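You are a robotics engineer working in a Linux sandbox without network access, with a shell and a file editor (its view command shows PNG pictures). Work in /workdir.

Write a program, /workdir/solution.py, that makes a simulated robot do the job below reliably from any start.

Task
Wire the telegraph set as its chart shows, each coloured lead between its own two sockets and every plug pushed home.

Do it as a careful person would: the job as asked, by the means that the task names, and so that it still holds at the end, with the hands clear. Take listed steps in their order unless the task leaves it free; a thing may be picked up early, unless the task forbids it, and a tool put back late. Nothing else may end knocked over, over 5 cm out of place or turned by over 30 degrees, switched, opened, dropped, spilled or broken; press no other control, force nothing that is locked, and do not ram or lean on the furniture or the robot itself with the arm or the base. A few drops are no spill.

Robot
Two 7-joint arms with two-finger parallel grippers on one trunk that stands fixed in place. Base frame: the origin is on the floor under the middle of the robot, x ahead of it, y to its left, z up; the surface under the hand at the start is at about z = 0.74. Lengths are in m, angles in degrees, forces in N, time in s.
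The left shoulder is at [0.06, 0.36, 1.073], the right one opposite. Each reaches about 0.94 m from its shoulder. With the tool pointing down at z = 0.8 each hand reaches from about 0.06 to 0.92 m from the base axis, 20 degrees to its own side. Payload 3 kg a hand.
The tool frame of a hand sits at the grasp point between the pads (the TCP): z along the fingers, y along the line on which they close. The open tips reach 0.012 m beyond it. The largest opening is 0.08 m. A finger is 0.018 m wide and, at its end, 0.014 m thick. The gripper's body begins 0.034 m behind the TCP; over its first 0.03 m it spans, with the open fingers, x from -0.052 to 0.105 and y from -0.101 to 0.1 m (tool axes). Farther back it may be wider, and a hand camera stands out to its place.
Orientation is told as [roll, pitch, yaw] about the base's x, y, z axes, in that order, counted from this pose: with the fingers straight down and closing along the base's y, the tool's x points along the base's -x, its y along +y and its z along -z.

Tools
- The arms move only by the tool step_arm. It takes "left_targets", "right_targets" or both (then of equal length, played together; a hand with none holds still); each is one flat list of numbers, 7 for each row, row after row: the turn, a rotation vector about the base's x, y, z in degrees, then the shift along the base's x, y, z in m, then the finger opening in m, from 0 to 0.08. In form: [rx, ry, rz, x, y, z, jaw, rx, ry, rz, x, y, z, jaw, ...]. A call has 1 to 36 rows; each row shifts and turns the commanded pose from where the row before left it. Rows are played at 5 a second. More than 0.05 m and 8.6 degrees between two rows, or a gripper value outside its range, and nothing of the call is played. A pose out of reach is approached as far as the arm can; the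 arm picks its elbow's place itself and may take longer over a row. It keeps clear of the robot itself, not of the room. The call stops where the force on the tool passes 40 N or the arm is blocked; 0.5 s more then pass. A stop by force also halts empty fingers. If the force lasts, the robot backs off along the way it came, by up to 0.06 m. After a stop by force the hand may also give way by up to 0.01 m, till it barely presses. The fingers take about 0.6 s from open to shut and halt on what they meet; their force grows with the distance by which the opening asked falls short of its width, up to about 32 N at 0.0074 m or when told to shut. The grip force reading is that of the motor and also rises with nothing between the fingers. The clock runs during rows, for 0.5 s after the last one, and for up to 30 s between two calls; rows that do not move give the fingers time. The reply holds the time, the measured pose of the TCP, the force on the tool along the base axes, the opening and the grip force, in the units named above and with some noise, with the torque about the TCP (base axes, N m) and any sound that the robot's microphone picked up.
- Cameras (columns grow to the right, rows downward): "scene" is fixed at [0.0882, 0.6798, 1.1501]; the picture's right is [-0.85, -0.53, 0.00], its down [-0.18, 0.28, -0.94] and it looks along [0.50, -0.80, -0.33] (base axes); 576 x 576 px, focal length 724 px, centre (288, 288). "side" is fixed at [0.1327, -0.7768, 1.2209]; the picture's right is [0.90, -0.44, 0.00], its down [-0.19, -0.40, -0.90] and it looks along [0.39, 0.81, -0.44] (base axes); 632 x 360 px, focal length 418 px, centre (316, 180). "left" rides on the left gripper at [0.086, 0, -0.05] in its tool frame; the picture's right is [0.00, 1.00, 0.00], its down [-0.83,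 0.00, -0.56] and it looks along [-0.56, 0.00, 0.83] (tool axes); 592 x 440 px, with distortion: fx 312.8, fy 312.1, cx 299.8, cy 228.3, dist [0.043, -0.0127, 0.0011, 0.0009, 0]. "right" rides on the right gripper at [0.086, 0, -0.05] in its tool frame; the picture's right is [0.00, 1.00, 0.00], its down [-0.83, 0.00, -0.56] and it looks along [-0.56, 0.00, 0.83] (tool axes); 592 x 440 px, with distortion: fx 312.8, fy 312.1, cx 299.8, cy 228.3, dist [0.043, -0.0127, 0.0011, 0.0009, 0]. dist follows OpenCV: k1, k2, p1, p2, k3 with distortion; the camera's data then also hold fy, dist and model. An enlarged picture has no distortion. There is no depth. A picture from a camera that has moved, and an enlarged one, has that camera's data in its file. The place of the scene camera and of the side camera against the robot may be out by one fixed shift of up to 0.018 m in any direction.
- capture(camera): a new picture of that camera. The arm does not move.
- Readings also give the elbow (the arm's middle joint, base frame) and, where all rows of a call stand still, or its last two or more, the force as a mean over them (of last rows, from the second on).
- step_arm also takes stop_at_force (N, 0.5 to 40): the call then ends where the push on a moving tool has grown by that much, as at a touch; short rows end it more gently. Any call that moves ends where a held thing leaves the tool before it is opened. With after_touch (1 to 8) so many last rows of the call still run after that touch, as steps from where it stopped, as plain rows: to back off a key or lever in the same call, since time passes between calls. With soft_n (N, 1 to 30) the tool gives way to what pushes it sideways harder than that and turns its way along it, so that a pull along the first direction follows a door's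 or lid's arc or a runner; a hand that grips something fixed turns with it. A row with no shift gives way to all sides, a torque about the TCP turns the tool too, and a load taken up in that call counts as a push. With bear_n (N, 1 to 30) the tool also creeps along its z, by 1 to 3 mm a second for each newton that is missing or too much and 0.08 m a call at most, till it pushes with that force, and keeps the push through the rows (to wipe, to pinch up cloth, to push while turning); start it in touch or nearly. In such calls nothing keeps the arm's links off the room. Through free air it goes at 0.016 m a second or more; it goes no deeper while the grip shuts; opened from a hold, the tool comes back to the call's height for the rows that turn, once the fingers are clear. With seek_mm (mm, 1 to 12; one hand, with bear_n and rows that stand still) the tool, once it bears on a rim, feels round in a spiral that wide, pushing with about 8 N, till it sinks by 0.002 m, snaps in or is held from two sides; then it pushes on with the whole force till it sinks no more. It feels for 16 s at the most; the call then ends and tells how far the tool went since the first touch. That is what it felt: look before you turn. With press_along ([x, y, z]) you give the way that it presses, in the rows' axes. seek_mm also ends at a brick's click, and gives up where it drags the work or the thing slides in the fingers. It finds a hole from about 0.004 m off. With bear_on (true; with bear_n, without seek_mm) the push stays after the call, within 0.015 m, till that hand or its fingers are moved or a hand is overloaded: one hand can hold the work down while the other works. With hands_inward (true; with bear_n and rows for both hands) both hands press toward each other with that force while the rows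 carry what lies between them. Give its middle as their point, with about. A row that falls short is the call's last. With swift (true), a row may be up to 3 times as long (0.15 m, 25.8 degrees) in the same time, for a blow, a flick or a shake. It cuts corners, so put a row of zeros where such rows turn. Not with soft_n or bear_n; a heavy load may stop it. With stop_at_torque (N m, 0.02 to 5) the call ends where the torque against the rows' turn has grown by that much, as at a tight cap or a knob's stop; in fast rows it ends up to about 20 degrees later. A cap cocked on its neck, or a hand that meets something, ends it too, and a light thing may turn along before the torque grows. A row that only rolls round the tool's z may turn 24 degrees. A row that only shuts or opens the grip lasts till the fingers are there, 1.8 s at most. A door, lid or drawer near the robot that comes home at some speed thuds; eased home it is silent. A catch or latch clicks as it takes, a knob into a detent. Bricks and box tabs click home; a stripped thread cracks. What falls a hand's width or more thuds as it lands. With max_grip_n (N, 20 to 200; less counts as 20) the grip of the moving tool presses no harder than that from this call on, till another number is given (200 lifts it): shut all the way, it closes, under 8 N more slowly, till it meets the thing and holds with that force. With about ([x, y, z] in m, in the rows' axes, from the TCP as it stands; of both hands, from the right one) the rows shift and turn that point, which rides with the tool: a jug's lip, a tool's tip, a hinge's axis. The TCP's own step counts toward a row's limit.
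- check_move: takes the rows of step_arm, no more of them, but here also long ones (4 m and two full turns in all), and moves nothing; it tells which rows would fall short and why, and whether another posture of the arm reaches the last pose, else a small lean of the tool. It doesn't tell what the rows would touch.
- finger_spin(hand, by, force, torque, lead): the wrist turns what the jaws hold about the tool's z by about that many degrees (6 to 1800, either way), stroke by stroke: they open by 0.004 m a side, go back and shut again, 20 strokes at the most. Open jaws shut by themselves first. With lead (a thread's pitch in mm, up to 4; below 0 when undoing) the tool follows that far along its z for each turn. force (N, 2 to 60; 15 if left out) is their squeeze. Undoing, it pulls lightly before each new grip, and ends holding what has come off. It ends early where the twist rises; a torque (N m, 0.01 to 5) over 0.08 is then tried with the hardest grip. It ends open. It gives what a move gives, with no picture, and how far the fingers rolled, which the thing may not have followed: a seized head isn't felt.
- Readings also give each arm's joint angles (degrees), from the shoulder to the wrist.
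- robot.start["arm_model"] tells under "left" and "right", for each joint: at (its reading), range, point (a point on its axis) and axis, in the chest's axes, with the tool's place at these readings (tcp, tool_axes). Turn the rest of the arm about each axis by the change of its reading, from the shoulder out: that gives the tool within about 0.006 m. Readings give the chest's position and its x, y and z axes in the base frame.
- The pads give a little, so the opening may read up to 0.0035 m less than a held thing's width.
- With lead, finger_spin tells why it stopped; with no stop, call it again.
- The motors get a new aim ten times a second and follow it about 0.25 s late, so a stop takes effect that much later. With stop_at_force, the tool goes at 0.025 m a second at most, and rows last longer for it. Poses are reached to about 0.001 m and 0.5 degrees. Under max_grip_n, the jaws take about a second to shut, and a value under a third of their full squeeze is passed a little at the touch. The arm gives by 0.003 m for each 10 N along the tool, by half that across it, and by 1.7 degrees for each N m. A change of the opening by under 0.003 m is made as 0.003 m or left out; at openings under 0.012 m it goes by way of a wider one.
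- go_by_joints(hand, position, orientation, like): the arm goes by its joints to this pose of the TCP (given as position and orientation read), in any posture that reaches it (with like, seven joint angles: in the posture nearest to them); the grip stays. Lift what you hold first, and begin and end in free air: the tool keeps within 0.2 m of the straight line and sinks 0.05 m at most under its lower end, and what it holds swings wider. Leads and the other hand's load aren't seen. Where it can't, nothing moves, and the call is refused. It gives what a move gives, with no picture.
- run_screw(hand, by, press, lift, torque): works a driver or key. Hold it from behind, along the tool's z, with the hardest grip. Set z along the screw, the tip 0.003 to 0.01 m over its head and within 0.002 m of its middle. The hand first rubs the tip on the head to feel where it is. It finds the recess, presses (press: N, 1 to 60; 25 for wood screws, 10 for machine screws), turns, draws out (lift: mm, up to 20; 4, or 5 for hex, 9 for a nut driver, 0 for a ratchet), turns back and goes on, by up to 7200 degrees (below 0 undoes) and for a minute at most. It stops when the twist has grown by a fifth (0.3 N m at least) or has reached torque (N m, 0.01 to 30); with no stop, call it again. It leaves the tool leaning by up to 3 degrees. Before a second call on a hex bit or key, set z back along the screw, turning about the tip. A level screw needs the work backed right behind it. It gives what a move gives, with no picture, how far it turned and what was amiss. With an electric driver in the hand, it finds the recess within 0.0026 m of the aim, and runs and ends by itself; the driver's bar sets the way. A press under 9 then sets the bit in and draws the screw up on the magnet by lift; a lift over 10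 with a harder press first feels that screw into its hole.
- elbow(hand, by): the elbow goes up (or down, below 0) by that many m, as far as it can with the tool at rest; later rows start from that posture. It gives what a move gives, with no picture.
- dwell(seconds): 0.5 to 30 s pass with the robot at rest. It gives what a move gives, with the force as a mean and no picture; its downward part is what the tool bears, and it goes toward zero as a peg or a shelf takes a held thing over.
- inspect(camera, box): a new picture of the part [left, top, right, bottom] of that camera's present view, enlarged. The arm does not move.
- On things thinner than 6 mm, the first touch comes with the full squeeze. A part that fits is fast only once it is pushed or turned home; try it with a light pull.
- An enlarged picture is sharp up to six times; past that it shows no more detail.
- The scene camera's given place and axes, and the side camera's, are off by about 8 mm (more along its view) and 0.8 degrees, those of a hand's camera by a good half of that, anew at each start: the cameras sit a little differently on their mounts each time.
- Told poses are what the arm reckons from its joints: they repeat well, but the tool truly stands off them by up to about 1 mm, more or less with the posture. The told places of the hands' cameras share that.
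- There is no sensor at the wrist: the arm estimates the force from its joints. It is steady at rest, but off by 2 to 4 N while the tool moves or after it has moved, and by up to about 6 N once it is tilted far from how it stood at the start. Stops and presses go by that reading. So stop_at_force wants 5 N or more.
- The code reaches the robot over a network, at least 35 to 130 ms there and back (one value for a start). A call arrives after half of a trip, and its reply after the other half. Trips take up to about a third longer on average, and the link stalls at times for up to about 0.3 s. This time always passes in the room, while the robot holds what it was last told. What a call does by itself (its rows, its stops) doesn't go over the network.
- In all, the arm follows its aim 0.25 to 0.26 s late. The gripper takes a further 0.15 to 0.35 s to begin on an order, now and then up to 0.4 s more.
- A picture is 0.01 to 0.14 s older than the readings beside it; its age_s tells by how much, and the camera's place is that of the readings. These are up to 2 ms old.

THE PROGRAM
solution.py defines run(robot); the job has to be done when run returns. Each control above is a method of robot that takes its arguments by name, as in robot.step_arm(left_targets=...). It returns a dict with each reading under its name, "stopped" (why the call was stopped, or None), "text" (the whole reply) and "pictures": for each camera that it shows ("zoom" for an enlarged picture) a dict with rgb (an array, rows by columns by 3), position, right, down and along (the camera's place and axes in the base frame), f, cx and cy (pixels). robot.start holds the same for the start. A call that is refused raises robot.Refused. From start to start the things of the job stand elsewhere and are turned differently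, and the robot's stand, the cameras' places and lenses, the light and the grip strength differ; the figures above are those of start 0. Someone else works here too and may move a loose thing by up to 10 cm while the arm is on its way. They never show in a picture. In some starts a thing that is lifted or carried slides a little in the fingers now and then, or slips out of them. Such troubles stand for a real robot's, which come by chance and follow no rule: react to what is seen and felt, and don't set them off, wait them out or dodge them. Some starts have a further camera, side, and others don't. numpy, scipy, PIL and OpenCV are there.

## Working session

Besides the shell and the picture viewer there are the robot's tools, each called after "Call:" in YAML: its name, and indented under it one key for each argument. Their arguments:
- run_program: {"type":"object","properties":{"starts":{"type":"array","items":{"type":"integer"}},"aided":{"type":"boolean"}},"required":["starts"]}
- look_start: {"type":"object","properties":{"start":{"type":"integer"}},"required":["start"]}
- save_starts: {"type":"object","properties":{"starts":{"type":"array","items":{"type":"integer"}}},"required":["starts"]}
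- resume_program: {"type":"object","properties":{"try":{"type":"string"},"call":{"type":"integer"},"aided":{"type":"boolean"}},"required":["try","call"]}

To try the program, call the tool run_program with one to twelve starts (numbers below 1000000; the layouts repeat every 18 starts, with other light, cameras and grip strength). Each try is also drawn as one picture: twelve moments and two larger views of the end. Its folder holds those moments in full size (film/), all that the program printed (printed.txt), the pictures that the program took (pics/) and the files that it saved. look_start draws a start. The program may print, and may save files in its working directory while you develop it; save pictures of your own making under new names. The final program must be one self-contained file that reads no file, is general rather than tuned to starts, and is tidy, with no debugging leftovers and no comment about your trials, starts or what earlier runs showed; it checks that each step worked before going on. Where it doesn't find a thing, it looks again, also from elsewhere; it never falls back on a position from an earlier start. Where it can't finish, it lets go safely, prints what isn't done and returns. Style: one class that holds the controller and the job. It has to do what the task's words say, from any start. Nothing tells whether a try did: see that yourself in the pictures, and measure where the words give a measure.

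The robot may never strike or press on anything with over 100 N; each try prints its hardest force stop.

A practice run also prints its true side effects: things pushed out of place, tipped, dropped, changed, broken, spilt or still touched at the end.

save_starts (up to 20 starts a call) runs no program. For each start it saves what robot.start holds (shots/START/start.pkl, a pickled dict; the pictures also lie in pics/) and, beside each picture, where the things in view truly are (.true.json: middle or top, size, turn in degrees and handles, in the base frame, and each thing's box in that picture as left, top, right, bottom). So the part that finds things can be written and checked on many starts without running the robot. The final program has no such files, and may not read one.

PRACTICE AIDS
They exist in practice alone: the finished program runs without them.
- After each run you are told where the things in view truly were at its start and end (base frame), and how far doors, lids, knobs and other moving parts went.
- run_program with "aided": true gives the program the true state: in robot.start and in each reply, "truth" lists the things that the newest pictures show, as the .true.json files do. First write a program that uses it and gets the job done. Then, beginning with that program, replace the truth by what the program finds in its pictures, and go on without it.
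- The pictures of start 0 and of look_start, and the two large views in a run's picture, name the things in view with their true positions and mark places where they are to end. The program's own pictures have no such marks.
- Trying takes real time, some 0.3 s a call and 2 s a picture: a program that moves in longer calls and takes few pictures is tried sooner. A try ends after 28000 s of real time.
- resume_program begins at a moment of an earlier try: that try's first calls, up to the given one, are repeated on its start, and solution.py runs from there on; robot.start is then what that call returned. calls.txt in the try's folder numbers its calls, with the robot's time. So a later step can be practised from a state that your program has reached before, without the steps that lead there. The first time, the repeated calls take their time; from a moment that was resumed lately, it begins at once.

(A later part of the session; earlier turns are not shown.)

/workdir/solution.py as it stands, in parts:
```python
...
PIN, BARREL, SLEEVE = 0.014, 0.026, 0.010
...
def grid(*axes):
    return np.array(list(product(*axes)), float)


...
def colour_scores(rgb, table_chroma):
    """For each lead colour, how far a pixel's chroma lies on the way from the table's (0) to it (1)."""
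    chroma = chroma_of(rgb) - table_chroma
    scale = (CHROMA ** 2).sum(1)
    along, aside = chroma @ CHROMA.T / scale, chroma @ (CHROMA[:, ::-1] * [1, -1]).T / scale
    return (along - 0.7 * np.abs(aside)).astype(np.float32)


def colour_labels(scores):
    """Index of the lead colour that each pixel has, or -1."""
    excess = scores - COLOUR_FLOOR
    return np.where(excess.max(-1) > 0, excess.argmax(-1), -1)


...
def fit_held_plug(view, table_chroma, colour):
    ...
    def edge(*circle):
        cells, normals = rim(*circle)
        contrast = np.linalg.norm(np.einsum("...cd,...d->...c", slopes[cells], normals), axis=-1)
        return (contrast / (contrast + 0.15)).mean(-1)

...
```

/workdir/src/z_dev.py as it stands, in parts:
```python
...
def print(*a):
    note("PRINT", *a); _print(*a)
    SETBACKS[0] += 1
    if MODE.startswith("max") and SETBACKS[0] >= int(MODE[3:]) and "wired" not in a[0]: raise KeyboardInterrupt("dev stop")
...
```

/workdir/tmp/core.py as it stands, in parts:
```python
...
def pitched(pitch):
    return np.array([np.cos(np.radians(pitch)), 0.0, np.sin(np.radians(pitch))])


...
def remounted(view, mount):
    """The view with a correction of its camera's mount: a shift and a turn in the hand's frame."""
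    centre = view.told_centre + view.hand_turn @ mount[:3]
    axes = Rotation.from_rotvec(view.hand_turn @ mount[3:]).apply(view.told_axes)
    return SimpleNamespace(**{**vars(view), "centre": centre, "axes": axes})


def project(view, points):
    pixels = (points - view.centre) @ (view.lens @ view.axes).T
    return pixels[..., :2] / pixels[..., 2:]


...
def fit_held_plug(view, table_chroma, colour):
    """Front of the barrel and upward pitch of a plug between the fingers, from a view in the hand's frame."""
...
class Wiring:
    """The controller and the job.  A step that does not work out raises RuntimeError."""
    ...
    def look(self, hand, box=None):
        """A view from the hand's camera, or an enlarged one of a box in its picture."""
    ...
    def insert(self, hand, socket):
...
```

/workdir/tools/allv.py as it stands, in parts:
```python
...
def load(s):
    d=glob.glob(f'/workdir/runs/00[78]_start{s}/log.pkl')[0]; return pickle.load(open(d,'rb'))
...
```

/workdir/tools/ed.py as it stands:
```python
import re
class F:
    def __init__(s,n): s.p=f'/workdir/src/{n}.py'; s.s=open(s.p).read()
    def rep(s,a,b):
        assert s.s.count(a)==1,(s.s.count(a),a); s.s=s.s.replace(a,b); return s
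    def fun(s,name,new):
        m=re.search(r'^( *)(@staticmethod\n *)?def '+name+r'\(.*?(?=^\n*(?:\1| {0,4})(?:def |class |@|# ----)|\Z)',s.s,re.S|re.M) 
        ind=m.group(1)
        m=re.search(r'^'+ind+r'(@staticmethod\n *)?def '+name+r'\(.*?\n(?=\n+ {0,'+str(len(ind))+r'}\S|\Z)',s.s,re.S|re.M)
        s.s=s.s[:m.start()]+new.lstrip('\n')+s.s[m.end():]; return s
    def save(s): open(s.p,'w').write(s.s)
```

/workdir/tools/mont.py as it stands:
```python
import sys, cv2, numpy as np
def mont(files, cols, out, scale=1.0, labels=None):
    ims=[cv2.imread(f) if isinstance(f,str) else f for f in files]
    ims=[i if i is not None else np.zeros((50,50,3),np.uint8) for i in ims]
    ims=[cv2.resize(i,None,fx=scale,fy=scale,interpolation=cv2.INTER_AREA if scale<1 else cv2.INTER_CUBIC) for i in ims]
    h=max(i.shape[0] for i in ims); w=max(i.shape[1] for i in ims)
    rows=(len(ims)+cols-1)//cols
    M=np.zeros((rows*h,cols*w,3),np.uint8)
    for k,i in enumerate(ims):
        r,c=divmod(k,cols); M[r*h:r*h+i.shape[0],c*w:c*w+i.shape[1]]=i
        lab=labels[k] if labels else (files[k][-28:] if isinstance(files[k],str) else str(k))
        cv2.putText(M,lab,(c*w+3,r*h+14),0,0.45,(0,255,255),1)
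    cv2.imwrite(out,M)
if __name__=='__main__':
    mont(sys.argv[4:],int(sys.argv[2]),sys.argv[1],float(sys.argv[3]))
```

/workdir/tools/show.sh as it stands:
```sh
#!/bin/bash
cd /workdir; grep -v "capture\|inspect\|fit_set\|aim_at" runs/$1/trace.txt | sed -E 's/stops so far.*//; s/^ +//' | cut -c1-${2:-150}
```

```bash
cd /workdir && cat tools/pic.py; python3 - <<'EOF'
import pickle
L=pickle.load(open('runs/042_start202/log.pkl','rb'))
print([(i,l[1].get('camera')) for i,l in enumerate(L) if l[0]=='inspect' and 80<i<520])
EOF
grep -n "fit_held_plug" runs/042_start202/trace.txt
```

```text
# montage of logged pictures by call number: pic.py cols scale run:idx ...
import sys; sys.path.insert(0,'/workdir/tools')
import pickle, cv2
from mont import mont
ims=[];labs=[]
for a in sys.argv[3:]:
    run,*ks=a.split(':'); log=pickle.load(open(f'/workdir/runs/{run}/log.pkl','rb'))
    for k in ks:
        p=list(log[int(k)][2]['pictures'].values())[0]
        ims.append(cv2.imdecode(p['rgb'],1)[...,::-1].copy()); labs.append(f'{run} #{k}')
mont(ims,int(sys.argv[1]),'/workdir/tmp/m.png',float(sys.argv[2]),labs)
[(85, 'right'), (96, 'left'), (116, 'right'), (149, 'left'), (156, 'right'), (167, 'right'), (186, 'left'), (217, 'left'), (224, 'right'), (235, 'left'), (255, 'right'), (285, 'right'), (316, 'left'), (323, 'right'), (334, 'right'), (357, 'left'), (377, 'left'), (378, 'right'), (421, 'right'), (432, 'right'), (457, 'right'), (468, 'right'), (493, 'right'), (504, 'right')]
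105:< fit_held_plug ([ 0.015   0.0003 -0.0114], -11.35, 1.105) 0.6s
129:< fit_held_plug ([ 0.0139 -0.0001 -0.0102], -17.45, 1.125) 0.6s
187:< fit_held_plug ([ 0.0158  0.     -0.0113], -9.348, 1.1) 0.6s
210:< fit_held_plug ([ 0.0152  0.0003 -0.0116], -10.87, 1.079) 0.6s
268:< fit_held_plug ([ 0.0166  0.0004 -0.0119], -10.74, 1.085) 0.6s
292:< fit_held_plug ([ 0.016  -0.     -0.0111], -11.1, 1.074) 0.6s
386:< fit_held_plug ([ 0.0113 -0.0001 -0.0202], -30.85, 1.095) 0.6s
413:< fit_held_plug ([ 0.0166  0.0003 -0.0105], -10.2, 1.171) 0.6s
506:< fit_held_plug ([ 0.0101 -0.0001 -0.0224], -40.6, 1.046) 0.6s
554:< fit_held_plug ([ 0.0177 -0.0001 -0.0088], -0.5641, 1.045) 0.6s
602:< fit_held_plug ([ 0.0103 -0.0001 -0.017 ], -30.57, 1.087) 0.6s
```

```bash
cd /workdir && python3 tools/pic.py 4 0.55 042_start202:116:167:255:357:334:432:468:504
```

```text
(no output)
```

View /workdir/tmp/m.png

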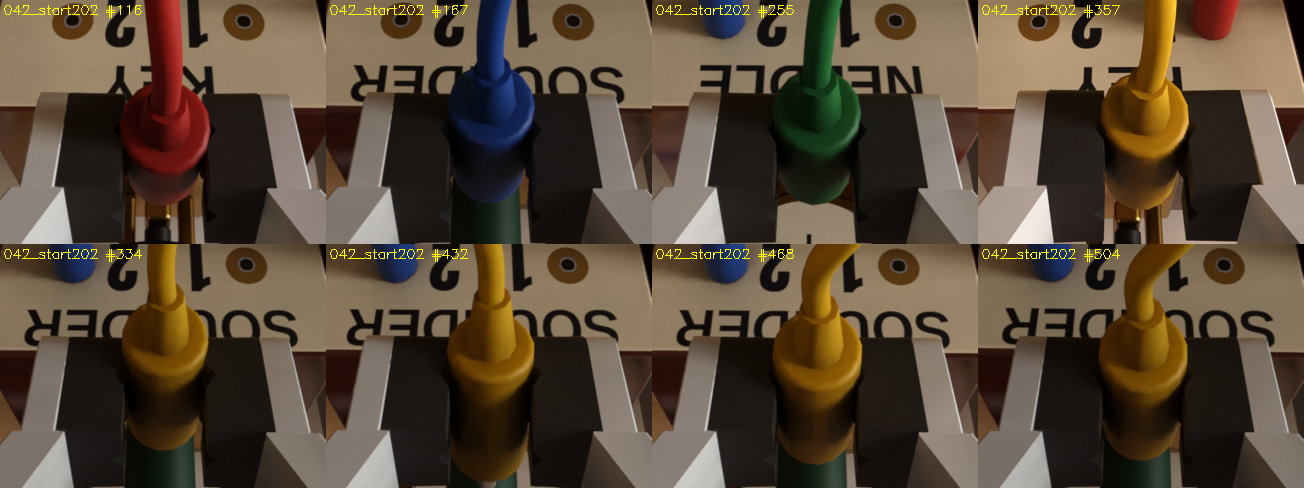

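```bash
cd /workdir && python3 - <<'EOF'
import glob,re,collections,numpy as np
rows=[]
for f in sorted(glob.glob('runs/0[2-4]*/trace.txt')):
    L=open(f).read().split('\n'); last=0; ins=''
    for i,l in enumerate(L):
        m=re.match(r'\s+#(\d+) ',l)
        if m: last=int(m.group(1))
        if l.startswith('> insert'): ins=l[9:]
        m=re.match(r'< fit_held_plug \(\[(.*?)\], (.*?), (.*?)\)',l)
        if m:
            out=''
            for l2 in L[i+1:i+40]:
                if 'snap' in l2: out='snap'
                if l2.startswith(('< push_home','! ')): out+=' '+l2[:22]; break
            rows.append((f.split('/')[1],last,ins,np.array(m.group(1).split(),float),float(m.group(2)),float(m.group(3)),out))
p=np.array([r[4] for r in rows]); print(len(p)); print(np.histogram(p,np.arange(-44,9,4)))
for r in rows:
    if r[4]<-19 or r[4]>-7 or 'snap' not in r[6]: print(*r)
EOF
```

```text
429
(array([  1,   0,   2,   3,  11,  23,  55,  75, 249,   8,   1,   1,   0]), array([-44, -40, -36, -32, -28, -24, -20, -16, -12,  -8,  -4,   0,   4,
         8]))
020_start10 172 (left, 0) [ 0.0142 -0.     -0.0115] -19.93 1.103  < push_home True 0.0s
020_start10 195 (right, 4) [ 0.0141  0.     -0.0116] -12.3 1.104  < push_home False 0.0s
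020_start10 383 (left, 5) [ 0.0124 -0.0001 -0.0104] -22.33 1.125  < push_home False 0.0s
020_start3 280 (right, 2) [ 0.0121 -0.0003 -0.0079] -25.22 1.159  ! insert RuntimeError(
020_start3 392 (left, 0) [ 0.0158  0.0001 -0.0123] -4.719 1.111  < push_home True 0.0s
020_start5 294 (left, 3) [ 0.0158 -0.0001 -0.0119] -26.06 1.09  ! insert RuntimeError(
021_start19 94 (right, 6) [ 0.0104 -0.0003 -0.0109] -23.54 1.147 snap < push_home True 0.0s
021_start19 111 (left, 3) [ 0.0132  0.0002 -0.0209] -34.41 1.104  ! insert RuntimeError(
021_start20 326 (right, 2) [ 0.0104 -0.0006 -0.012 ] -28.84 1.155 snap < push_home True 0.0s
021_start25 148 (left, 5) [ 0.0133 -0.0001 -0.0117] -19.17 1.124 snap < push_home True 0.0s
021_start46 374 (right, 6) [ 0.0135  0.0003 -0.0111] -20.39 1.145 snap < push_home True 0.0s
021_start46 391 (left, 3) [ 0.0149  0.0004 -0.0033] 1.427 1.029  ! insert RuntimeError(
027_start18 115 (left, 5) [ 0.0093  0.0002 -0.0096] -20.7 1.068  ! insert RuntimeError(
027_start18 405 (right, 2) [ 0.0124  0.0003 -0.0109] -19.13 1.128 snap < push_home True 0.0s
027_start22 110 (right, 2) [ 0.0114 -0.0001 -0.0155] -27.91 1.132  < push_home False 0.1s
027_start22 343 (left, 3) [ 0.0108  0.0001 -0.017 ] -33.29 1.128  ! insert RuntimeError(
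027_start22 377 (left, 3) [ 0.0135  0.0001 -0.0114] -23.33 1.171 snap < push_home True 0.0s
027_start43 127 (left, 1) [ 0.0157 -0.0005 -0.0112] -21.58 1.118 snap < push_home True 0.0s
027_start43 148 (right, 2) [ 0.0128 -0.0006 -0.0068] -13.03 1.135  < push_home False 0.0s
027_start43 392 (left, 5) [ 0.0151 -0.0005 -0.0111] -20.88 1.122 snap < push_home True 0.0s
028_start26 55 (left, 0) [ 0.0162 -0.     -0.011 ] -7.097 1.078  < push_home True 0.0s
028_start29 323 (left, 3) [ 0.0147  0.0006 -0.0106] -20.31 1.15 snap < push_home True 0.0s
028_start31 286 (right, 7) [ 0.0109  0.0002 -0.0093] -19.3 1.042 snap < push_home True 0.1s
028_start32 184 (left, 5) [ 0.0126  0.     -0.0108] -19.86 1.141 snap < push_home True 0.0s
028_start33 108 (left, 3) [ 0.014   0.0004 -0.0103] -19.77 1.144 snap < push_home True 0.0s
028_start33 272 (left, 5) [ 0.0141  0.0004 -0.0107] -19.89 1.097 snap < push_home True 0.0s
028_start33 427 (right, 2) [ 0.0099 -0.0004 -0.0098] -19.29 1.046 snap < push_home True 0.0s
028_start34 111 (right, 2) [ 0.0113 -0.0003 -0.0107] -19.57 1.123 snap < push_home True 0.0s
028_start34 345 (left, 5) [ 0.0142  0.0001 -0.0107] -21.72 1.152 snap < push_home True 0.0s
030_start26 4 (left, 0) [ 0.017   0.     -0.0114] -6.727 1.088 snap < push_home True 0.0s
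033_start2002 348 (left, 3) [ 0.0181  0.     -0.0149] -19.93 1.126 snap < push_home True 0.0s
033_start21 233 (right, 2) [ 0.0121  0.0002 -0.0119] -27.99 1.112 snap < push_home True 0.0s
033_start21 426 (left, 3) [ 0.0173 -0.     -0.0121] -20.02 1.098 snap < push_home True 0.0s
033_start3004 119 (right, 2) [ 0.0142 -0.0002 -0.0102] -22.19 1.149 snap < push_home True 0.0s
033_start3004 360 (left, 5) [ 0.014  -0.0005 -0.0116] -20.42 1.101 snap < push_home True 0.0s
033_start35 287 (right, 2) [ 0.0143 -0.0005 -0.012 ] -19.63 1.109 snap < push_home True 0.0s
033_start35 386 (right, 4) [ 0.0155 -0.0004 -0.0149] -19.22 1.099 snap < push_home True 0.0s
033_start37 97 (right, 6) [ 0.0166  0.0005 -0.012 ] -20.37 1.107 snap < push_home True 0.0s
033_start38 283 (right, 2) [ 0.0124  0.0007 -0.0094] -27.16 1.132 snap < push_home True 0.0s
033_start4005 118 (left, 5) [ 0.0119  0.0012 -0.0118] -22.19 1.114 snap < push_home True 0.0s
033_start44 159 (left, 1) [ 0.0166 -0.0002 -0.012 ] -19.33 1.08 snap < push_home True 0.0s
033_start5011 149 (right, 2) [ 0.0164 -0.0001 -0.0124] -21.28 1.114 snap < push_home True 0.0s
033_start5011 393 (left, 5) [ 0.0121 -0.0003 -0.0102] -21.04 1.14 snap < push_home True 0.0s
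035_start101 116 (right, 2) [ 0.0114 -0.0006 -0.0114] -19.04 1.121 snap < push_home True 0.0s
035_start102 145 (right, 6) [ 0.0133 -0.0003 -0.0116] -22.06 1.139 snap < push_home True 0.0s
035_start104 521 (right, 2) [ 0.0164  0.     -0.0125] -19.83 1.139 snap < push_home True 0.0s
035_start105 258 (right, 4) [ 0.0156 -0.     -0.0125] -19.53 1.062 snap < push_home True 0.0s
035_start105 356 (left, 5) [ 0.0136  0.0003 -0.0114] -19.03 1.113 snap < push_home True 0.0s
035_start106 96 (left, 1) [ 0.0195 -0.0001 -0.0139] -6.472 1.123 snap < push_home True 0.0s
035_start106 119 (right, 2) [ 0.0144 -0.     -0.0166] -19.66 1.156 snap < push_home True 0.0s
035_start107 112 (left, 5) [ 0.012  -0.0001 -0.0106] -20.56 1.109 snap < push_home True 0.0s
035_start107 229 (left, 3) [ 0.0153 -0.0001 -0.0113] -19.25 1.169 snap < push_home True 0.0s
035_start107 333 (right, 2) [ 0.0151 -0.0003 -0.0133] -25.13 1.124 snap < push_home True 0.0s
035_start107 483 (right, 4) [ 0.0135 -0.0002 -0.0126] -23.94 1.097 snap < push_home True 0.0s
042_start200 115 (left, 3) [ 0.0169  0.0003 -0.0117] -19.42 1.14 snap < push_home True 0.0s
042_start200 287 (right, 2) [ 0.0129 -0.     -0.012 ] -27.73 1.116 snap < push_home True 0.0s
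042_start201 162 (left, 5) [ 0.0137  0.0003 -0.0106] -26.19 1.116 snap < push_home True 0.0s
042_start201 266 (right, 4) [ 0.0127 -0.0002 -0.0103] -27.66 1.165 snap < push_home True 0.0s
042_start201 485 (right, 2) [ 0.0113 -0.0002 -0.0113] -23.35 1.151 snap < push_home True 0.0s
042_start202 334 (right, 6) [ 0.0113 -0.0001 -0.0202] -30.85 1.095  < push_home True 0.0s
042_start202 432 (right, 6) [ 0.0101 -0.0001 -0.0224] -40.6 1.046  ! insert RuntimeError(
042_start202 468 (right, 6) [ 0.0177 -0.0001 -0.0088] -0.5641 1.045  ! insert RuntimeError(
042_start202 504 (right, 6) [ 0.0103 -0.0001 -0.017 ] -30.57 1.087  < push_home True 0.1s
042_start204 97 (left, 1) [ 0.0146 -0.0016 -0.0096] -19.47 1.092 snap < push_home True 0.0s
042_start205 153 (right, 2) [ 0.0121  0.0003 -0.0111] -21.97 1.143 snap < push_home True 0.0s
042_start205 402 (left, 5) [ 0.013  -0.0001 -0.0108] -20.72 1.117 snap < push_home True 0.0s
042_start207 118 (left, 5) [ 0.0142 -0.0004 -0.0123] -21.45 1.115 snap < push_home True 0.0s
042_start208 254 (left, 0) [ 0.0153  0.0006 -0.0126] -11.69 1.104  < push_home True 0.1s
042_start208 376 (right, 2) [ 0.0156 -0.0008 -0.0121] -26.16 1.133 snap < push_home True 0.0s
042_start209 288 (left, 3) [ 0.0186  0.0004 -0.0125] -6.498 1.142 snap < push_home True 0.0s
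042_start210 203 (right, 2) [ 0.0135 -0.0004 -0.0138] -24.99 1.152 snap < push_home True 0.0s
042_start210 451 (left, 0) [ 0.0221 -0.0002 -0.0147] -10.23 1.066  < push_home True 0.0s
042_start211 300 (right, 7) [ 0.0131 -0.     -0.01  ] -19.3 1.1 snap < push_home True 0.0s
```

```bash
cd /workdir && nproc && cat > tools/heldset.py <<'EOF'
# collects the logged close-ups of held plugs -> tmp/held.pkl
import sys,glob,re,pickle,os,types; sys.path.insert(0,'/workdir')
import numpy as np, cv2, solution as S
out=[]
for f in sorted(glob.glob('/workdir/runs/0[2-9]*/trace.txt')):
    d=os.path.dirname(f); run=os.path.basename(d)
    L=open(f).read().split('\n')
    if not any(l.startswith('< fit_held') for l in L): continue
    log=pickle.load(open(d+'/log.pkl','rb'))
    if os.path.exists(d+'/snaps.pkl'):
        sn=pickle.load(open(d+'/snaps.pkl','rb')); st=pickle.loads(sn[max(sn)])
        if st['wanted'] is None: continue
    else: continue
    last=0
    for i,l in enumerate(L):
        m=re.match(r'\s+#(\d+) ',l)
        if m: last=int(m.group(1))
        m=re.match(r'> insert \((\w+), (\d)',l)
        if m: hand,sock=m.group(1),int(m.group(2))
        m=re.match(r'< fit_held_plug \(\[(.*?)\], (.*?), (.*?)\)',l)
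        if m and log[last][0]=='inspect':
            o=''
            for l2 in L[i+1:i+40]:
                if 'snap' in l2: o='snap'
                if l2.startswith(('< push_home','! ')): break
            p=dict(log[last][2]['pictures']['zoom']); p['rgb']=cv2.imdecode(p['rgb'],1)
            job=S.Wiring.__new__(S.Wiring); vars(job).update(st)
            job.robot=types.SimpleNamespace(inspect=lambda **k:{'pictures':{'zoom':p}})
            v=job.look(hand,[0,0,1,1]); v.told_centre,v.told_axes=job.camera[hand]; v.hand_turn=np.eye(3); v=S.remounted(v,job.mount[hand])
            out.append(dict(name=f'{run}:{last}',view=v,chroma=job.table_chroma[hand],colour=job.wanted[sock],front=np.array(m.group(1).split(),float),pitch=float(m.group(2)),snap=bool(o)))
pickle.dump(out,open('/workdir/tmp/held.pkl','wb')); print(len(out),out[0]['name'],out[0]['view'].rgb.shape)
EOF
python3 tools/heldset.py; ls tools; cat tools/mont.py
```

```text
2
allv.py
ba0.py
base.py
build.py
cam.py
colstat.py
e1.py
e2.py
e3.py
e4.py
e5.py
e6.py
e7.py
e8.py
ed.py
held.py
heldset.py
jumps.py
logm.py
mont.py
pic.py
r1.py
r2.py
reach.py
replay.py
seg0.py
setmove.py
show.sh
smoke.py
snapf.py
t_hand.py
t_set.py
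tops.py
tr.sh
verify.py
xi.sh
import sys, cv2, numpy as np
def mont(files, cols, out, scale=1.0, labels=None):
    ims=[cv2.imread(f) if isinstance(f,str) else f for f in files]
    ims=[i if i is not None else np.zeros((50,50,3),np.uint8) for i in ims]
    ims=[cv2.resize(i,None,fx=scale,fy=scale,interpolation=cv2.INTER_AREA if scale<1 else cv2.INTER_CUBIC) for i in ims]
    h=max(i.shape[0] for i in ims); w=max(i.shape[1] for i in ims)
    rows=(len(ims)+cols-1)//cols
    M=np.zeros((rows*h,cols*w,3),np.uint8)
    for k,i in enumerate(ims):
        r,c=divmod(k,cols); M[r*h:r*h+i.shape[0],c*w:c*w+i.shape[1]]=i
        lab=labels[k] if labels else (files[k][-28:] if isinstance(files[k],str) else str(k))
        cv2.putText(M,lab,(c*w+3,r*h+14),0,0.45,(0,255,255),1)
    cv2.imwrite(out,M)
if __name__=='__main__':
    mont(sys.argv[4:],int(sys.argv[2]),sys.argv[1],float(sys.argv[3]))Traceback (most recent call last):
  File "/workdir/tools/heldset.py", line 11, in <module>
    sn=pickle.load(open(d+'/snaps.pkl','rb')); st=pickle.loads(sn[max(sn)])
                                                                  ~~~^^^^
ValueError: max() iterable argument is empty
```

```bash
cd /workdir && sed -i "s/sn=pickle.load(open(d+'\/snaps.pkl','rb')); st=pickle.loads(sn\[max(sn)\])/sn=pickle.load(open(d+'\/snaps.pkl','rb'))\n        if not sn: continue\n        st=pickle.loads(sn[max(sn)])/" tools/heldset.py && python3 tools/heldset.py && cat > tools/heldshow.py <<'EOF'
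import sys,pickle; sys.path[:0]=['/workdir','/workdir/tools']
import numpy as np, cv2, solution as S
from mont import mont
def overlay(d,front=None,pitch=None):
    v=d['view']; front=d['front'] if front is None else front; pitch=d['pitch'] if pitch is None else pitch
    im=(255*(v.rgb/255.)**0.7).astype(np.uint8)[...,::-1].copy(); ax=S.pitched(pitch); a=np.radians(np.arange(0,360,12))
    o=np.outer(np.cos(a),S.pitched(pitch+90))+np.outer(np.sin(a),[0,1,0])
    for c,r,col in ((front,.0069,(255,255,255)),(front-S.BARREL*ax,.0069,(255,255,0)),(front-(S.BARREL+S.SLEEVE)*ax,.0027,(255,0,255))):
        for p in S.project(v,c+r*o): cv2.circle(im,tuple(int(x) for x in p),2,col,-1)
    return im[20:,150:-150]
if __name__=='__main__':
    D=pickle.load(open('/workdir/tmp/held.pkl','rb'))
    sel=[d for d in D if d['pitch']<-24.5 or d['pitch']>-7]
    mont([overlay(d) for d in sel],8,'/workdir/tmp/m.png',0.6,[f"{d['name'][1:3]}.{d['name'][9:]} {d['pitch']:.0f}{'s' if d['snap'] else ''}" for d in sel])
EOF
python3 tools/heldshow.py
```

```text
426 020_start10:172 (444, 592, 3)
```

View /workdir/tmp/m.png

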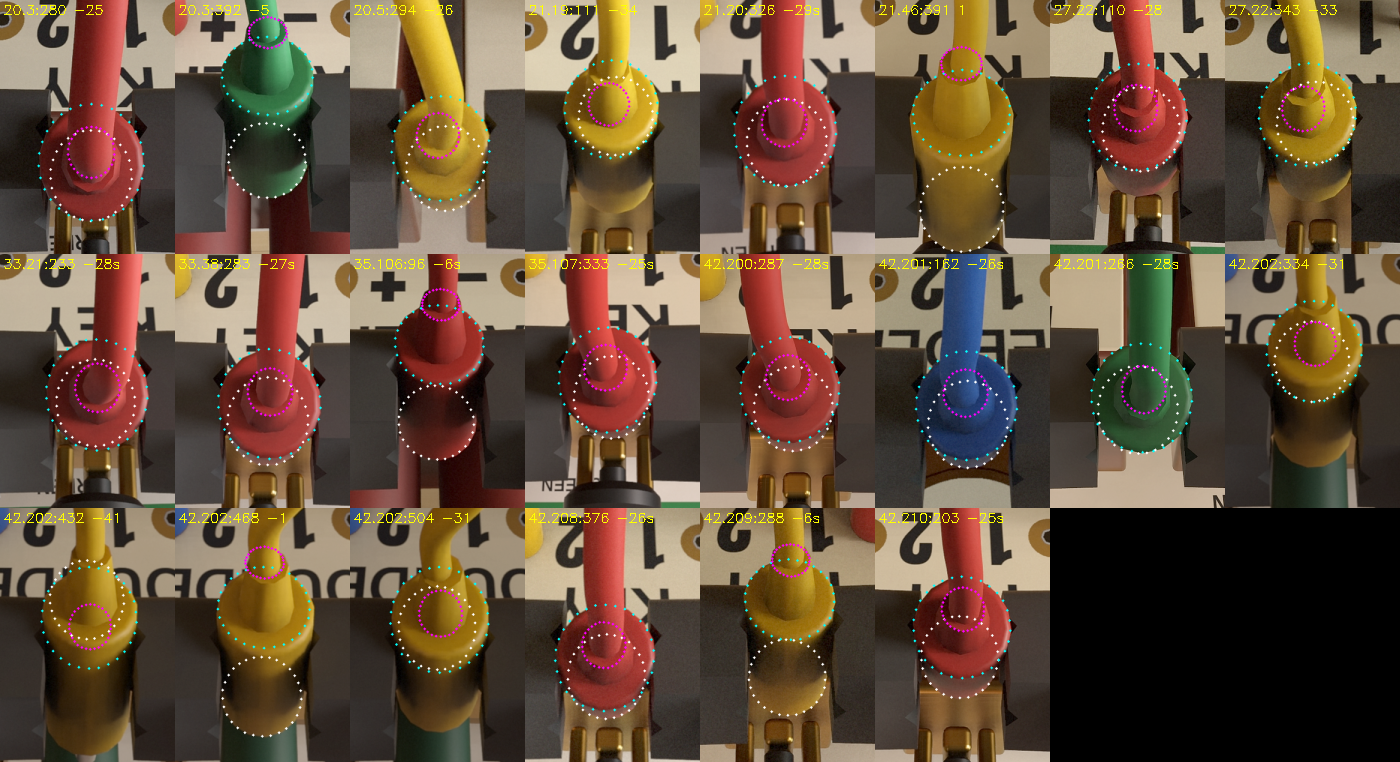

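```bash
cd /workdir && cat > tools/heldprof.py <<'EOF'
import sys,pickle; sys.path[:0]=['/workdir','/workdir/tools']
import numpy as np, cv2, solution as S
from solution import *
P=np.arange(-34,15,1.0)
def profile(d):
    view=d['view']
    image=cv2.GaussianBlur(np.sqrt(view.rgb.astype(np.float32)),(0,0),1.5)
    slopes=np.stack([cv2.Sobel(image,cv2.CV_32F,*o,ksize=3)/8 for o in((1,0),(0,1))],-1)
    own=cv2.blur((colour_labels(colour_scores(view.rgb,d['chroma']))==d['colour']).astype(np.float32),(5,5))
    def rim(c,pitch,r,ang):
        ang=np.radians(ang); out=np.outer(np.cos(ang),pitched(pitch+90))+np.outer(np.sin(ang),[0,1,0])
        px=project(view,c[...,None,:]+r*out); n=px-project(view,c)[...,None,:]
        cols,rows=np.moveaxis(np.clip(px.round(),0,np.array(own.shape[::-1])-1).astype(int),-1,0)
        return (rows,cols),n/np.linalg.norm(n,axis=-1,keepdims=True)
    def edge(*c):
        cells,n=rim(*c); k=np.linalg.norm(np.einsum("...cd,...d->...c",slopes[cells],n),axis=-1); return (k/(k+0.15)).mean(-1)
    def rear_match(rear,p):
        a=np.linspace(-150,150,61); return edge(rear,p,0.0069,a)+0.3*own[rim(rear,p,0.0056,a)[0]].mean(-1)
    rear=d['front']-BARREL*pitched(d['pitch']); R=[]
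    g=grid(np.arange(-3,3.1,.75),np.arange(-.4,.5,.2),np.arange(-.6,.7,.15))/1000
    los=(rear-view.centre)/np.linalg.norm(rear-view.centre); up=np.cross(los,[0,1,0])
    c=rear+g[:,:1]*los+g[:,1:2]*[0,1,0]+g[:,2:]*up
    for p in P:
        m=rear_match(c,p); r=c[m.argmax()]; a=np.linspace(-50,50,31); front=r+BARREL*pitched(p)
        fr,rr=(project(view,e+0.0069*pitched(p+90))[1] for e in (front,r))
        R.append([*r,m.max(),edge(r-SLEEVE*pitched(p),p,0.0026,a),edge(r-SLEEVE*pitched(p),p,0.0026,np.r_[-110:-49:5,50:111:5]),edge(front,p,0.0069,a),fr-rr,
                  own[rim(front,p,0.0058,a*.6)[0]].mean(),own[rim(front,p,0.008,a*.6)[0]].mean()])
    return np.array(R)
if __name__=='__main__':
    D=pickle.load(open('/workdir/tmp/held.pkl','rb'))
    R=np.array([profile(d) for d in D]); pickle.dump((P,R,[{k:v for k,v in d.items() if k!='view'} for d in D]),open('/workdir/tmp/heldprof.pkl','wb'))
    ok=[d for d in D if d['snap']]
    for x in (-0.002,0,0.002,0.004,0.006):
        z=np.array([d['front'][2]-(d['front'][0]-x)*np.tan(np.radians(d['pitch'])) for d in ok]); print(x,np.percentile(z*1000,[0,2,10,50,90,98,100]).round(1),np.corrcoef(z,[d['pitch'] for d in ok])[0,1].round(2))
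EOF
time python3 tools/heldprof.py && python3 - <<'EOF'
import pickle,numpy as np,cv2
P,R,D=pickle.load(open('/workdir/tmp/heldprof.pkl','rb'))
names=['021_start19:111','027_start22:110','027_start22:343','042_start202:334','042_start202:432','042_start202:504','021_start20:326','033_start21:233','033_start38:283','042_start200:287','042_start201:266','042_start201:162']
im=np.full((3*260,4*330,3),255,np.uint8)
for k,n in enumerate(names):
    i=[d['name'] for d in D].index(n); r=R[i]; x0,y0=k%4*330+10,k//4*260+240
    for p in range(-30,11,10): cv2.line(im,(int(x0+(p+34)*6.3),y0),(int(x0+(p+34)*6.3),y0-220),(220,220,220)); cv2.putText(im,str(p),(int(x0+(p+34)*6.3)-8,y0+12),0,.35,(0,0,0))
    piv=r[:,2]+(0.002-r[:,0])*np.tan(np.radians(P))
    for v,col in ((r[:,3]-.4,(200,200,0)),(r[:,4],(255,0,255)),(r[:,5],(200,100,100)),(r[:,6],(0,0,0)),(r[:,8],(0,160,0)),(np.clip(.5+(piv+.008)*100,0,1),(0,0,255))):
        cv2.polylines(im,[np.column_stack([x0+(P+34)*6.3,y0-v*220]).astype(np.int32)],False,col,1)
    cv2.putText(im,n,(x0,y0-225),0,.45,(0,0,0))
cv2.imwrite('/workdir/tmp/m.png',im)
EOF
```

```text
-0.002 [-13.1 -11.9 -10.   -8.2  -5.5  -4.2  -2. ] -0.72
0 [-13.5 -12.2 -10.4  -8.6  -6.2  -5.   -3. ] -0.68
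0.002 [-13.9 -12.6 -10.8  -9.   -6.9  -5.8  -4.1] -0.62
0.004 [-14.3 -13.  -11.1  -9.4  -7.6  -6.6  -5.1] -0.56
0.006 [-14.7 -13.6 -11.6  -9.9  -8.3  -7.2  -6. ] -0.49
real	2m7.614s
user	2m4.815s
sys	0m2.723s
```

View /workdir/tmp/m.png

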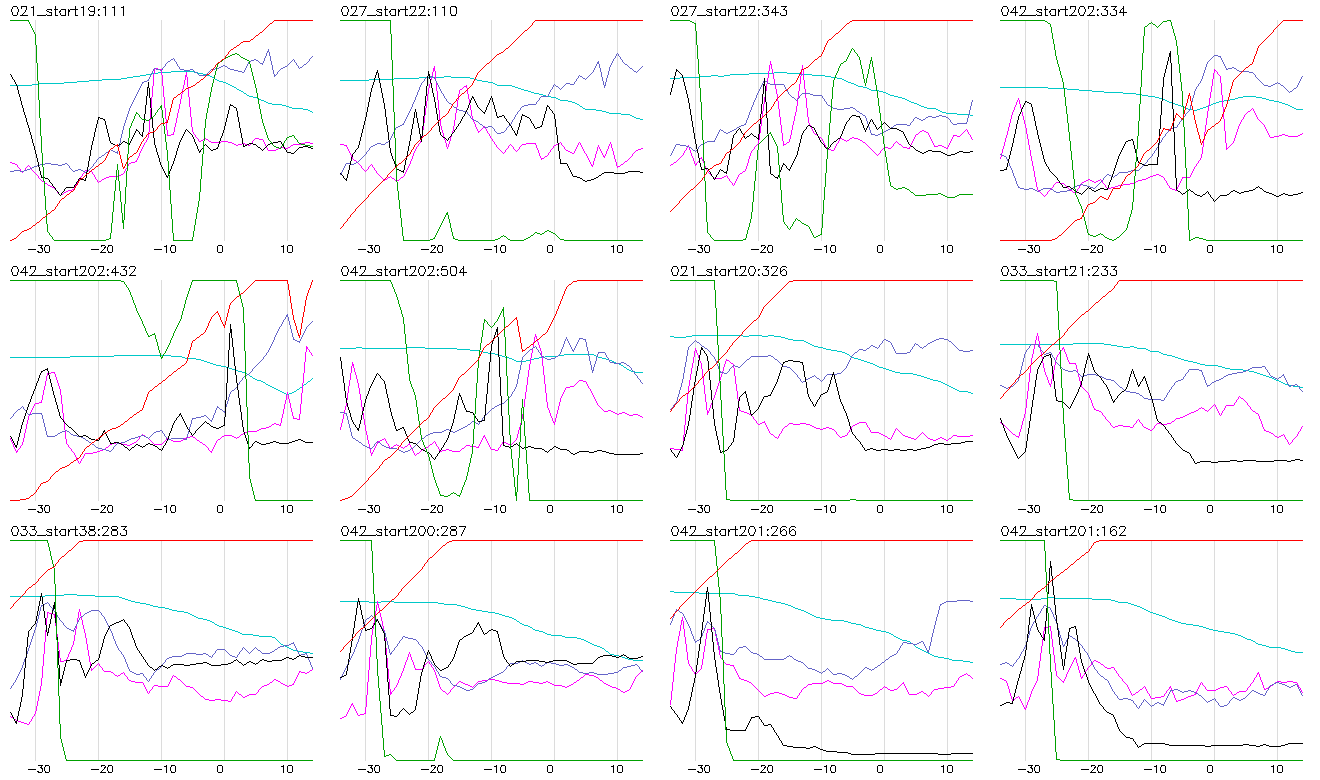

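```bash
cd /workdir && python3 - <<'EOF'
import sys; sys.path.insert(0,'/workdir/tools')
from ed import F
b=F('b_table')
b.rep('''        front, angles = rear + BARREL * pitched(pitch), np.linspace(-50, 50, 31)
''','''        front = rear + BARREL * pitched(pitch)
''').rep('''        sleeve = edge(rear - SLEEVE * pitched(pitch), pitch, 0.0026, angles)
        return 0.6 * sleeve + 0.5 * shown * (edge(front, pitch, 0.0069, angles) - 0.5)
''','''        sleeve = edge(rear - SLEEVE * pitched(pitch), pitch, 0.0026, np.linspace(-105, 105, 43))
        return 0.7 * sleeve + 0.5 * shown * (edge(front, pitch, 0.0069, np.linspace(-50, 50, 31)) - 0.5)
''').rep("range(-36, 8, 4)","range(-33, 13, 3)")
b.save()
EOF
python3 tools/build.py full && cat > tools/heldfit.py <<'EOF'
import sys,pickle; sys.path[:0]=['/workdir','/workdir/tools']
import numpy as np, cv2, solution as S, multiprocessing as mp
from heldshow import overlay; from mont import mont
cv2.setNumThreads(1)
D=pickle.load(open('/workdir/tmp/held.pkl','rb'))
def f(i): d=D[i]; return S.fit_held_plug(d['view'],d['chroma'],d['colour'])
if __name__=='__main__':
    R=mp.Pool(2).map(f,range(len(D))); pickle.dump(R,open('/workdir/tmp/heldfit.pkl','wb'))
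    tip=lambda f,p:f+S.PIN*S.pitched(p)
    dz=np.array([(tip(r[0],r[1])-tip(d['front'],d['pitch']))*1000 for d,r in zip(D,R)]); dp=np.array([r[1]-d['pitch'] for d,r in zip(D,R)])
    print('tip z change',np.percentile(dz[:,2],[1,10,50,90,99]).round(2),'x',np.percentile(dz[:,0],[1,10,50,90,99]).round(2),'pitch',np.percentile(dp,[1,10,50,90,99]).round(1),'match min',min(r[2] for r in R))
    sel=[i for i in range(len(D)) if abs(dp[i])>3.5 or D[i]['name']=='042_start202:468']
    for i in sel: print(D[i]['name'],D[i]['snap'],round(D[i]['pitch'],1),'->',round(R[i][1],1),dz[i].round(1))
    mont([overlay(D[i],*R[i][:2]) for i in sel[:24]],8,'/workdir/tmp/m.png',0.6,[f"{D[i]['name'][1:3]}.{D[i]['name'][9:]} {R[i][1]:.0f}" for i in sel])
EOF
time OMP_NUM_THREADS=1 python3 tools/heldfit.py
```

```text
tip z change [-1.7  -0.24  0.05  0.32  8.19] x [-1.66 -0.67 -0.11  0.42  2.76] pitch [-2.6 -0.3 -0.   0.3 12.9] match min 0.9914931692439779
020_start3:280 False -25.2 -> -32.7 [-2.7 -0.1 -4.4]
021_start19:111 False -34.4 -> -11.6 [ 4.7 -0.  14.9]
027_start22:110 False -27.9 -> -19.9 [0.5 0.1 6.2]
027_start22:343 False -33.3 -> -18.8 [ 4.2 -0.1  8.9]
027_start43:148 False -13.0 -> -21.9 [-1.5 -0.1 -6.3]
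028_start30:110 True -14.8 -> -19.0 [-0.5 -0.  -2.8]
042_start202:334 False -30.9 -> -4.8 [ 2.9  0.1 17.4]
042_start202:432 False -40.6 -> 4.5 [ 6.6  0.  29. ]
042_start202:468 False -0.6 -> -0.3 [ 0.6 -0.  -0.2]
042_start202:504 False -30.6 -> -4.0 [ 4.5  0.1 17.2]
real	2m37.381s
user	5m3.878s
sys	0m3.589s
```

View /workdir/tmp/m.png

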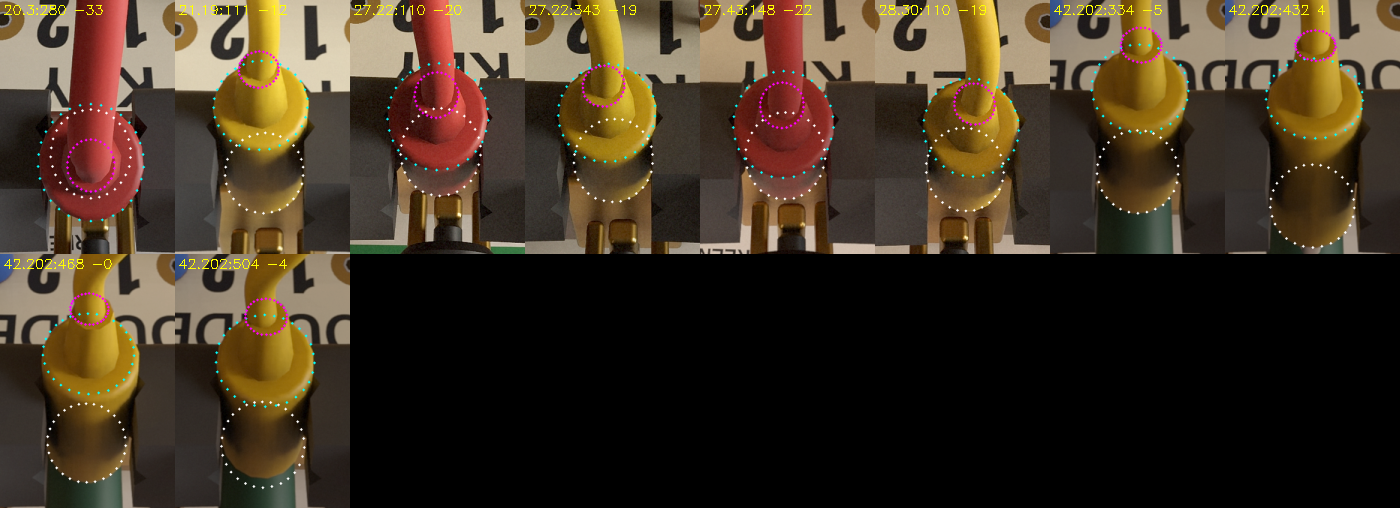

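```bash
cd /workdir && tools/show.sh 042_start208 150 | awk '/^#255 /,/^#280 /' | head -34; tools/tr.sh 042_start208 | tail -9 | cut -c1-170; echo; tools/show.sh 042_start208 150 | awk '/^> push_again/,/^== step/' | head -24
```

```text
#255 t359.5 {'stop_at_force': 10} l [0.6619, 0.1459, 0.7833] [0.0, -11.9, 0.1] F[-3.4, 0.4, -2.9] o0.0129 
#256 t360.3 {'stop_at_force': 10} l [0.6621, 0.1462, 0.7834] [-0.1, -11.4, 0.7] F[-3.8, 0.4, -2.5] o0.0129 
#257 t362.9 {'stop_at_force': 9} l [0.6707, 0.1458, 0.7822] [-0.1, -11.3, 0.6] F[-8.9, 1.4, 0.7] o0.0129 
#258 t363.9  l [0.6709, 0.1459, 0.7823] [-0.1, -11.2, 0.5] F[-9.6, 0.6, -1.0] o0.0129 
#259 t364.8  l [0.6726, 0.1462, 0.7824] [-0.1, -11.2, 0.6] F[-9.7, 1.1, -0.7] o0.0129 
#260 t365.8  l [0.6743, 0.146, 0.7825] [0.0, -11.1, 0.5] F[-10.0, 0.7, -0.4] o0.0129 
#261 t366.8  l [0.6746, 0.146, 0.7826] [0.2, -11.1, 0.4] F[-12.3, 0.6, -2.1] o0.0129 
#262 t367.7  l [0.6752, 0.1463, 0.7824] [0.2, -11.0, 0.4] F[-15.4, 0.4, -1.3] o0.0129 
#263 t368.7  l [0.6757, 0.1463, 0.7825] [0.2, -10.9, 0.4] F[-18.0, 0.5, -0.9] o0.0129 
#264 t369.7  l [0.6766, 0.1461, 0.7825] [0.2, -10.8, 0.5] F[-20.3, 1.6, -0.7] o0.0129 
#265 t370.6  l [0.6789, 0.1463, 0.783] [0.2, -10.9, 0.5] F[-18.8, 1.0, -0.7] o0.0129 
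#266 t371.6  l [0.679, 0.1463, 0.7831] [0.2, -10.8, 0.4] F[-21.5, 0.1, -0.7] o0.0129 
#267 t372.6  l [0.6818, 0.1466, 0.7833] [0.2, -11.0, 0.4] F[-18.5, 1.8, -1.4] o0.0129 
#268 t373.6  l [0.6825, 0.1469, 0.7833] [0.3, -11.0, 0.4] F[-19.4, 2.3, -1.5] o0.0129 
#269 t374.5  l [0.685, 0.1471, 0.7831] [0.2, -10.9, 0.4] F[-18.1, 1.3, -1.6] o0.0129 
#270 t375.5  l [0.6862, 0.1473, 0.7829] [0.3, -11.0, 0.3] F[-18.4, 1.7, -2.8] o0.0129 
#271 t376.5  l [0.6862, 0.1473, 0.7829] [0.2, -11.1, 0.4] F[-6.4, 0.9, -5.8] o0.0129 
< push_home True 0.1s
#272 t378.3  l [0.6862, 0.1473, 0.7829] [0.2, -11.2, 0.4] F[-3.5, -0.1, -0.4] o0.0259 
#273 t379.8  l [0.6768, 0.1469, 0.9215] [0.1, -11.3, 0.4] F[-2.0, -1.3, -3.2] o0.0259 
> insert (right, 4)
#275 t386.1  l [0.3597, 0.6004, 1.0207] [-0.2, -0.2, 0.1] F[-2.4, 0.5, -1.2] o0.0259 r [0.6285, -0.1414, 0.8432] [0.2, -12.0, 0.2] F[0.8, 0.1, 0.7] o0
< fit_held_plug ([ 0.017  -0.0007 -0.0119], -11.44, 1.114) 0.6s
#278 t391.5 {'stop_at_force': 10} r [0.6662, -0.1125, 0.7819] [-0.1, -11.6, 0.5] F[-0.7, 0.9, -1.1] o0.0129 
#279 t392.2 {'stop_at_force': 10} r [0.6667, -0.1113, 0.7819] [-0.1, -11.6, 0.5] F[-0.3, 0.5, -0.8] o0.0129 
#280 t395.0 {'stop_at_force': 9} r [0.6753, -0.1112, 0.7821] [-0.1, -11.6, 0.4] F[-5.2, -0.4, 1.1] o0.0129 
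#372 > insert (right, 2)
#394 > check_plugs ()
#398 < plug_gaps {0:0.003101 1:0.0003696 2:0.0006176 3:0.001708 4:-0.000871 5:-0.000554 6:-0.0002863 7:-0.0001463} 0.3s
#398 < check_plugs {0:0.001676} 0.3s
#398 > push_again (0, 0.001676)
#412 > check_plugs ()
#416 < plug_gaps {0:-0.001965 1:-0.001359 2:-0.0004626 3:0.0004594 4:-0.001282 5:-0.0006427 6:0.0001611 7:0.0003835} 0.3s
#416 < check_plugs {} 0.3s
#419 PRINT all four leads are wired as the chart shows, and every plug is home

> push_again (0, 0.001676)
#399 t607.8  l [0.6611, 0.1483, 0.9205] [0.3, -12.1, 0.0] F[-4.0, 1.3, -1.9] o0.0259 r [0.3621, -0.6006, 1.0207] [0.0, 0.1, -0.1] F[1.1, -0.3, -0.6] o
#400 t614.1 {'stop_at_force': 10} l [0.682, 0.1485, 0.7803] [0.3, -12.1, 0.0] F[-2.1, 1.2, -1.4] o0.0259 
#401 t615.0 {'stop_at_force': 10} l [0.682, 0.1483, 0.7805] [-0.1, -11.9, 0.1] F[-2.3, 0.6, -1.7] o0.0259 
#402 t616.4  l [0.6819, 0.1481, 0.7805] [-0.2, -11.9, 0.0] F[-2.4, 0.4, -1.5] o0.0129 
#403 t617.4  l [0.6819, 0.1481, 0.7805] [-0.2, -11.9, 0.0] F[-5.3, 0.5, -1.1] o0.0129 
#404 t618.4  l [0.682, 0.148, 0.7806] [-0.1, -11.8, 0.1] F[-12.6, 2.3, 0.6] o0.0129 
#405 t619.3  l [0.682, 0.148, 0.7806] [-0.1, -11.7, 0.0] F[-15.3, 2.2, 1.1] o0.0129 
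#406 t620.3  l [0.6823, 0.148, 0.7808] [0.0, -11.5, 0.0] F[-20.0, 2.0, 0.4] o0.0129 
#407 t621.3  l [0.6835, 0.1483, 0.7811] [0.0, -11.5, -0.1] F[-19.3, 1.5, -0.1] o0.0129 
#408 t622.3  l [0.6853, 0.1481, 0.7809] [0.0, -11.5, -0.1] F[-18.4, 1.4, -0.3] o0.0129  heard: snap
#409 t623.2  l [0.6859, 0.1483, 0.781] [0.0, -11.5, -0.1] F[-20.2, 1.8, 0.5] o0.0129 
#410 t624.2  l [0.6859, 0.1484, 0.7809] [-0.2, -11.7, -0.2] F[-5.2, -1.6, -3.1] o0.0129 
< push_home True 0.0s
#411 t626.0  l [0.6859, 0.1484, 0.7809] [-0.2, -11.7, -0.2] F[-2.3, 0.8, -1.4] o0.0259 
#412 t627.6  l [0.677, 0.1498, 0.9201] [-0.2, -11.7, -0.2] F[-3.5, -0.6, -2.8] o0.0259 
== step at 412
```

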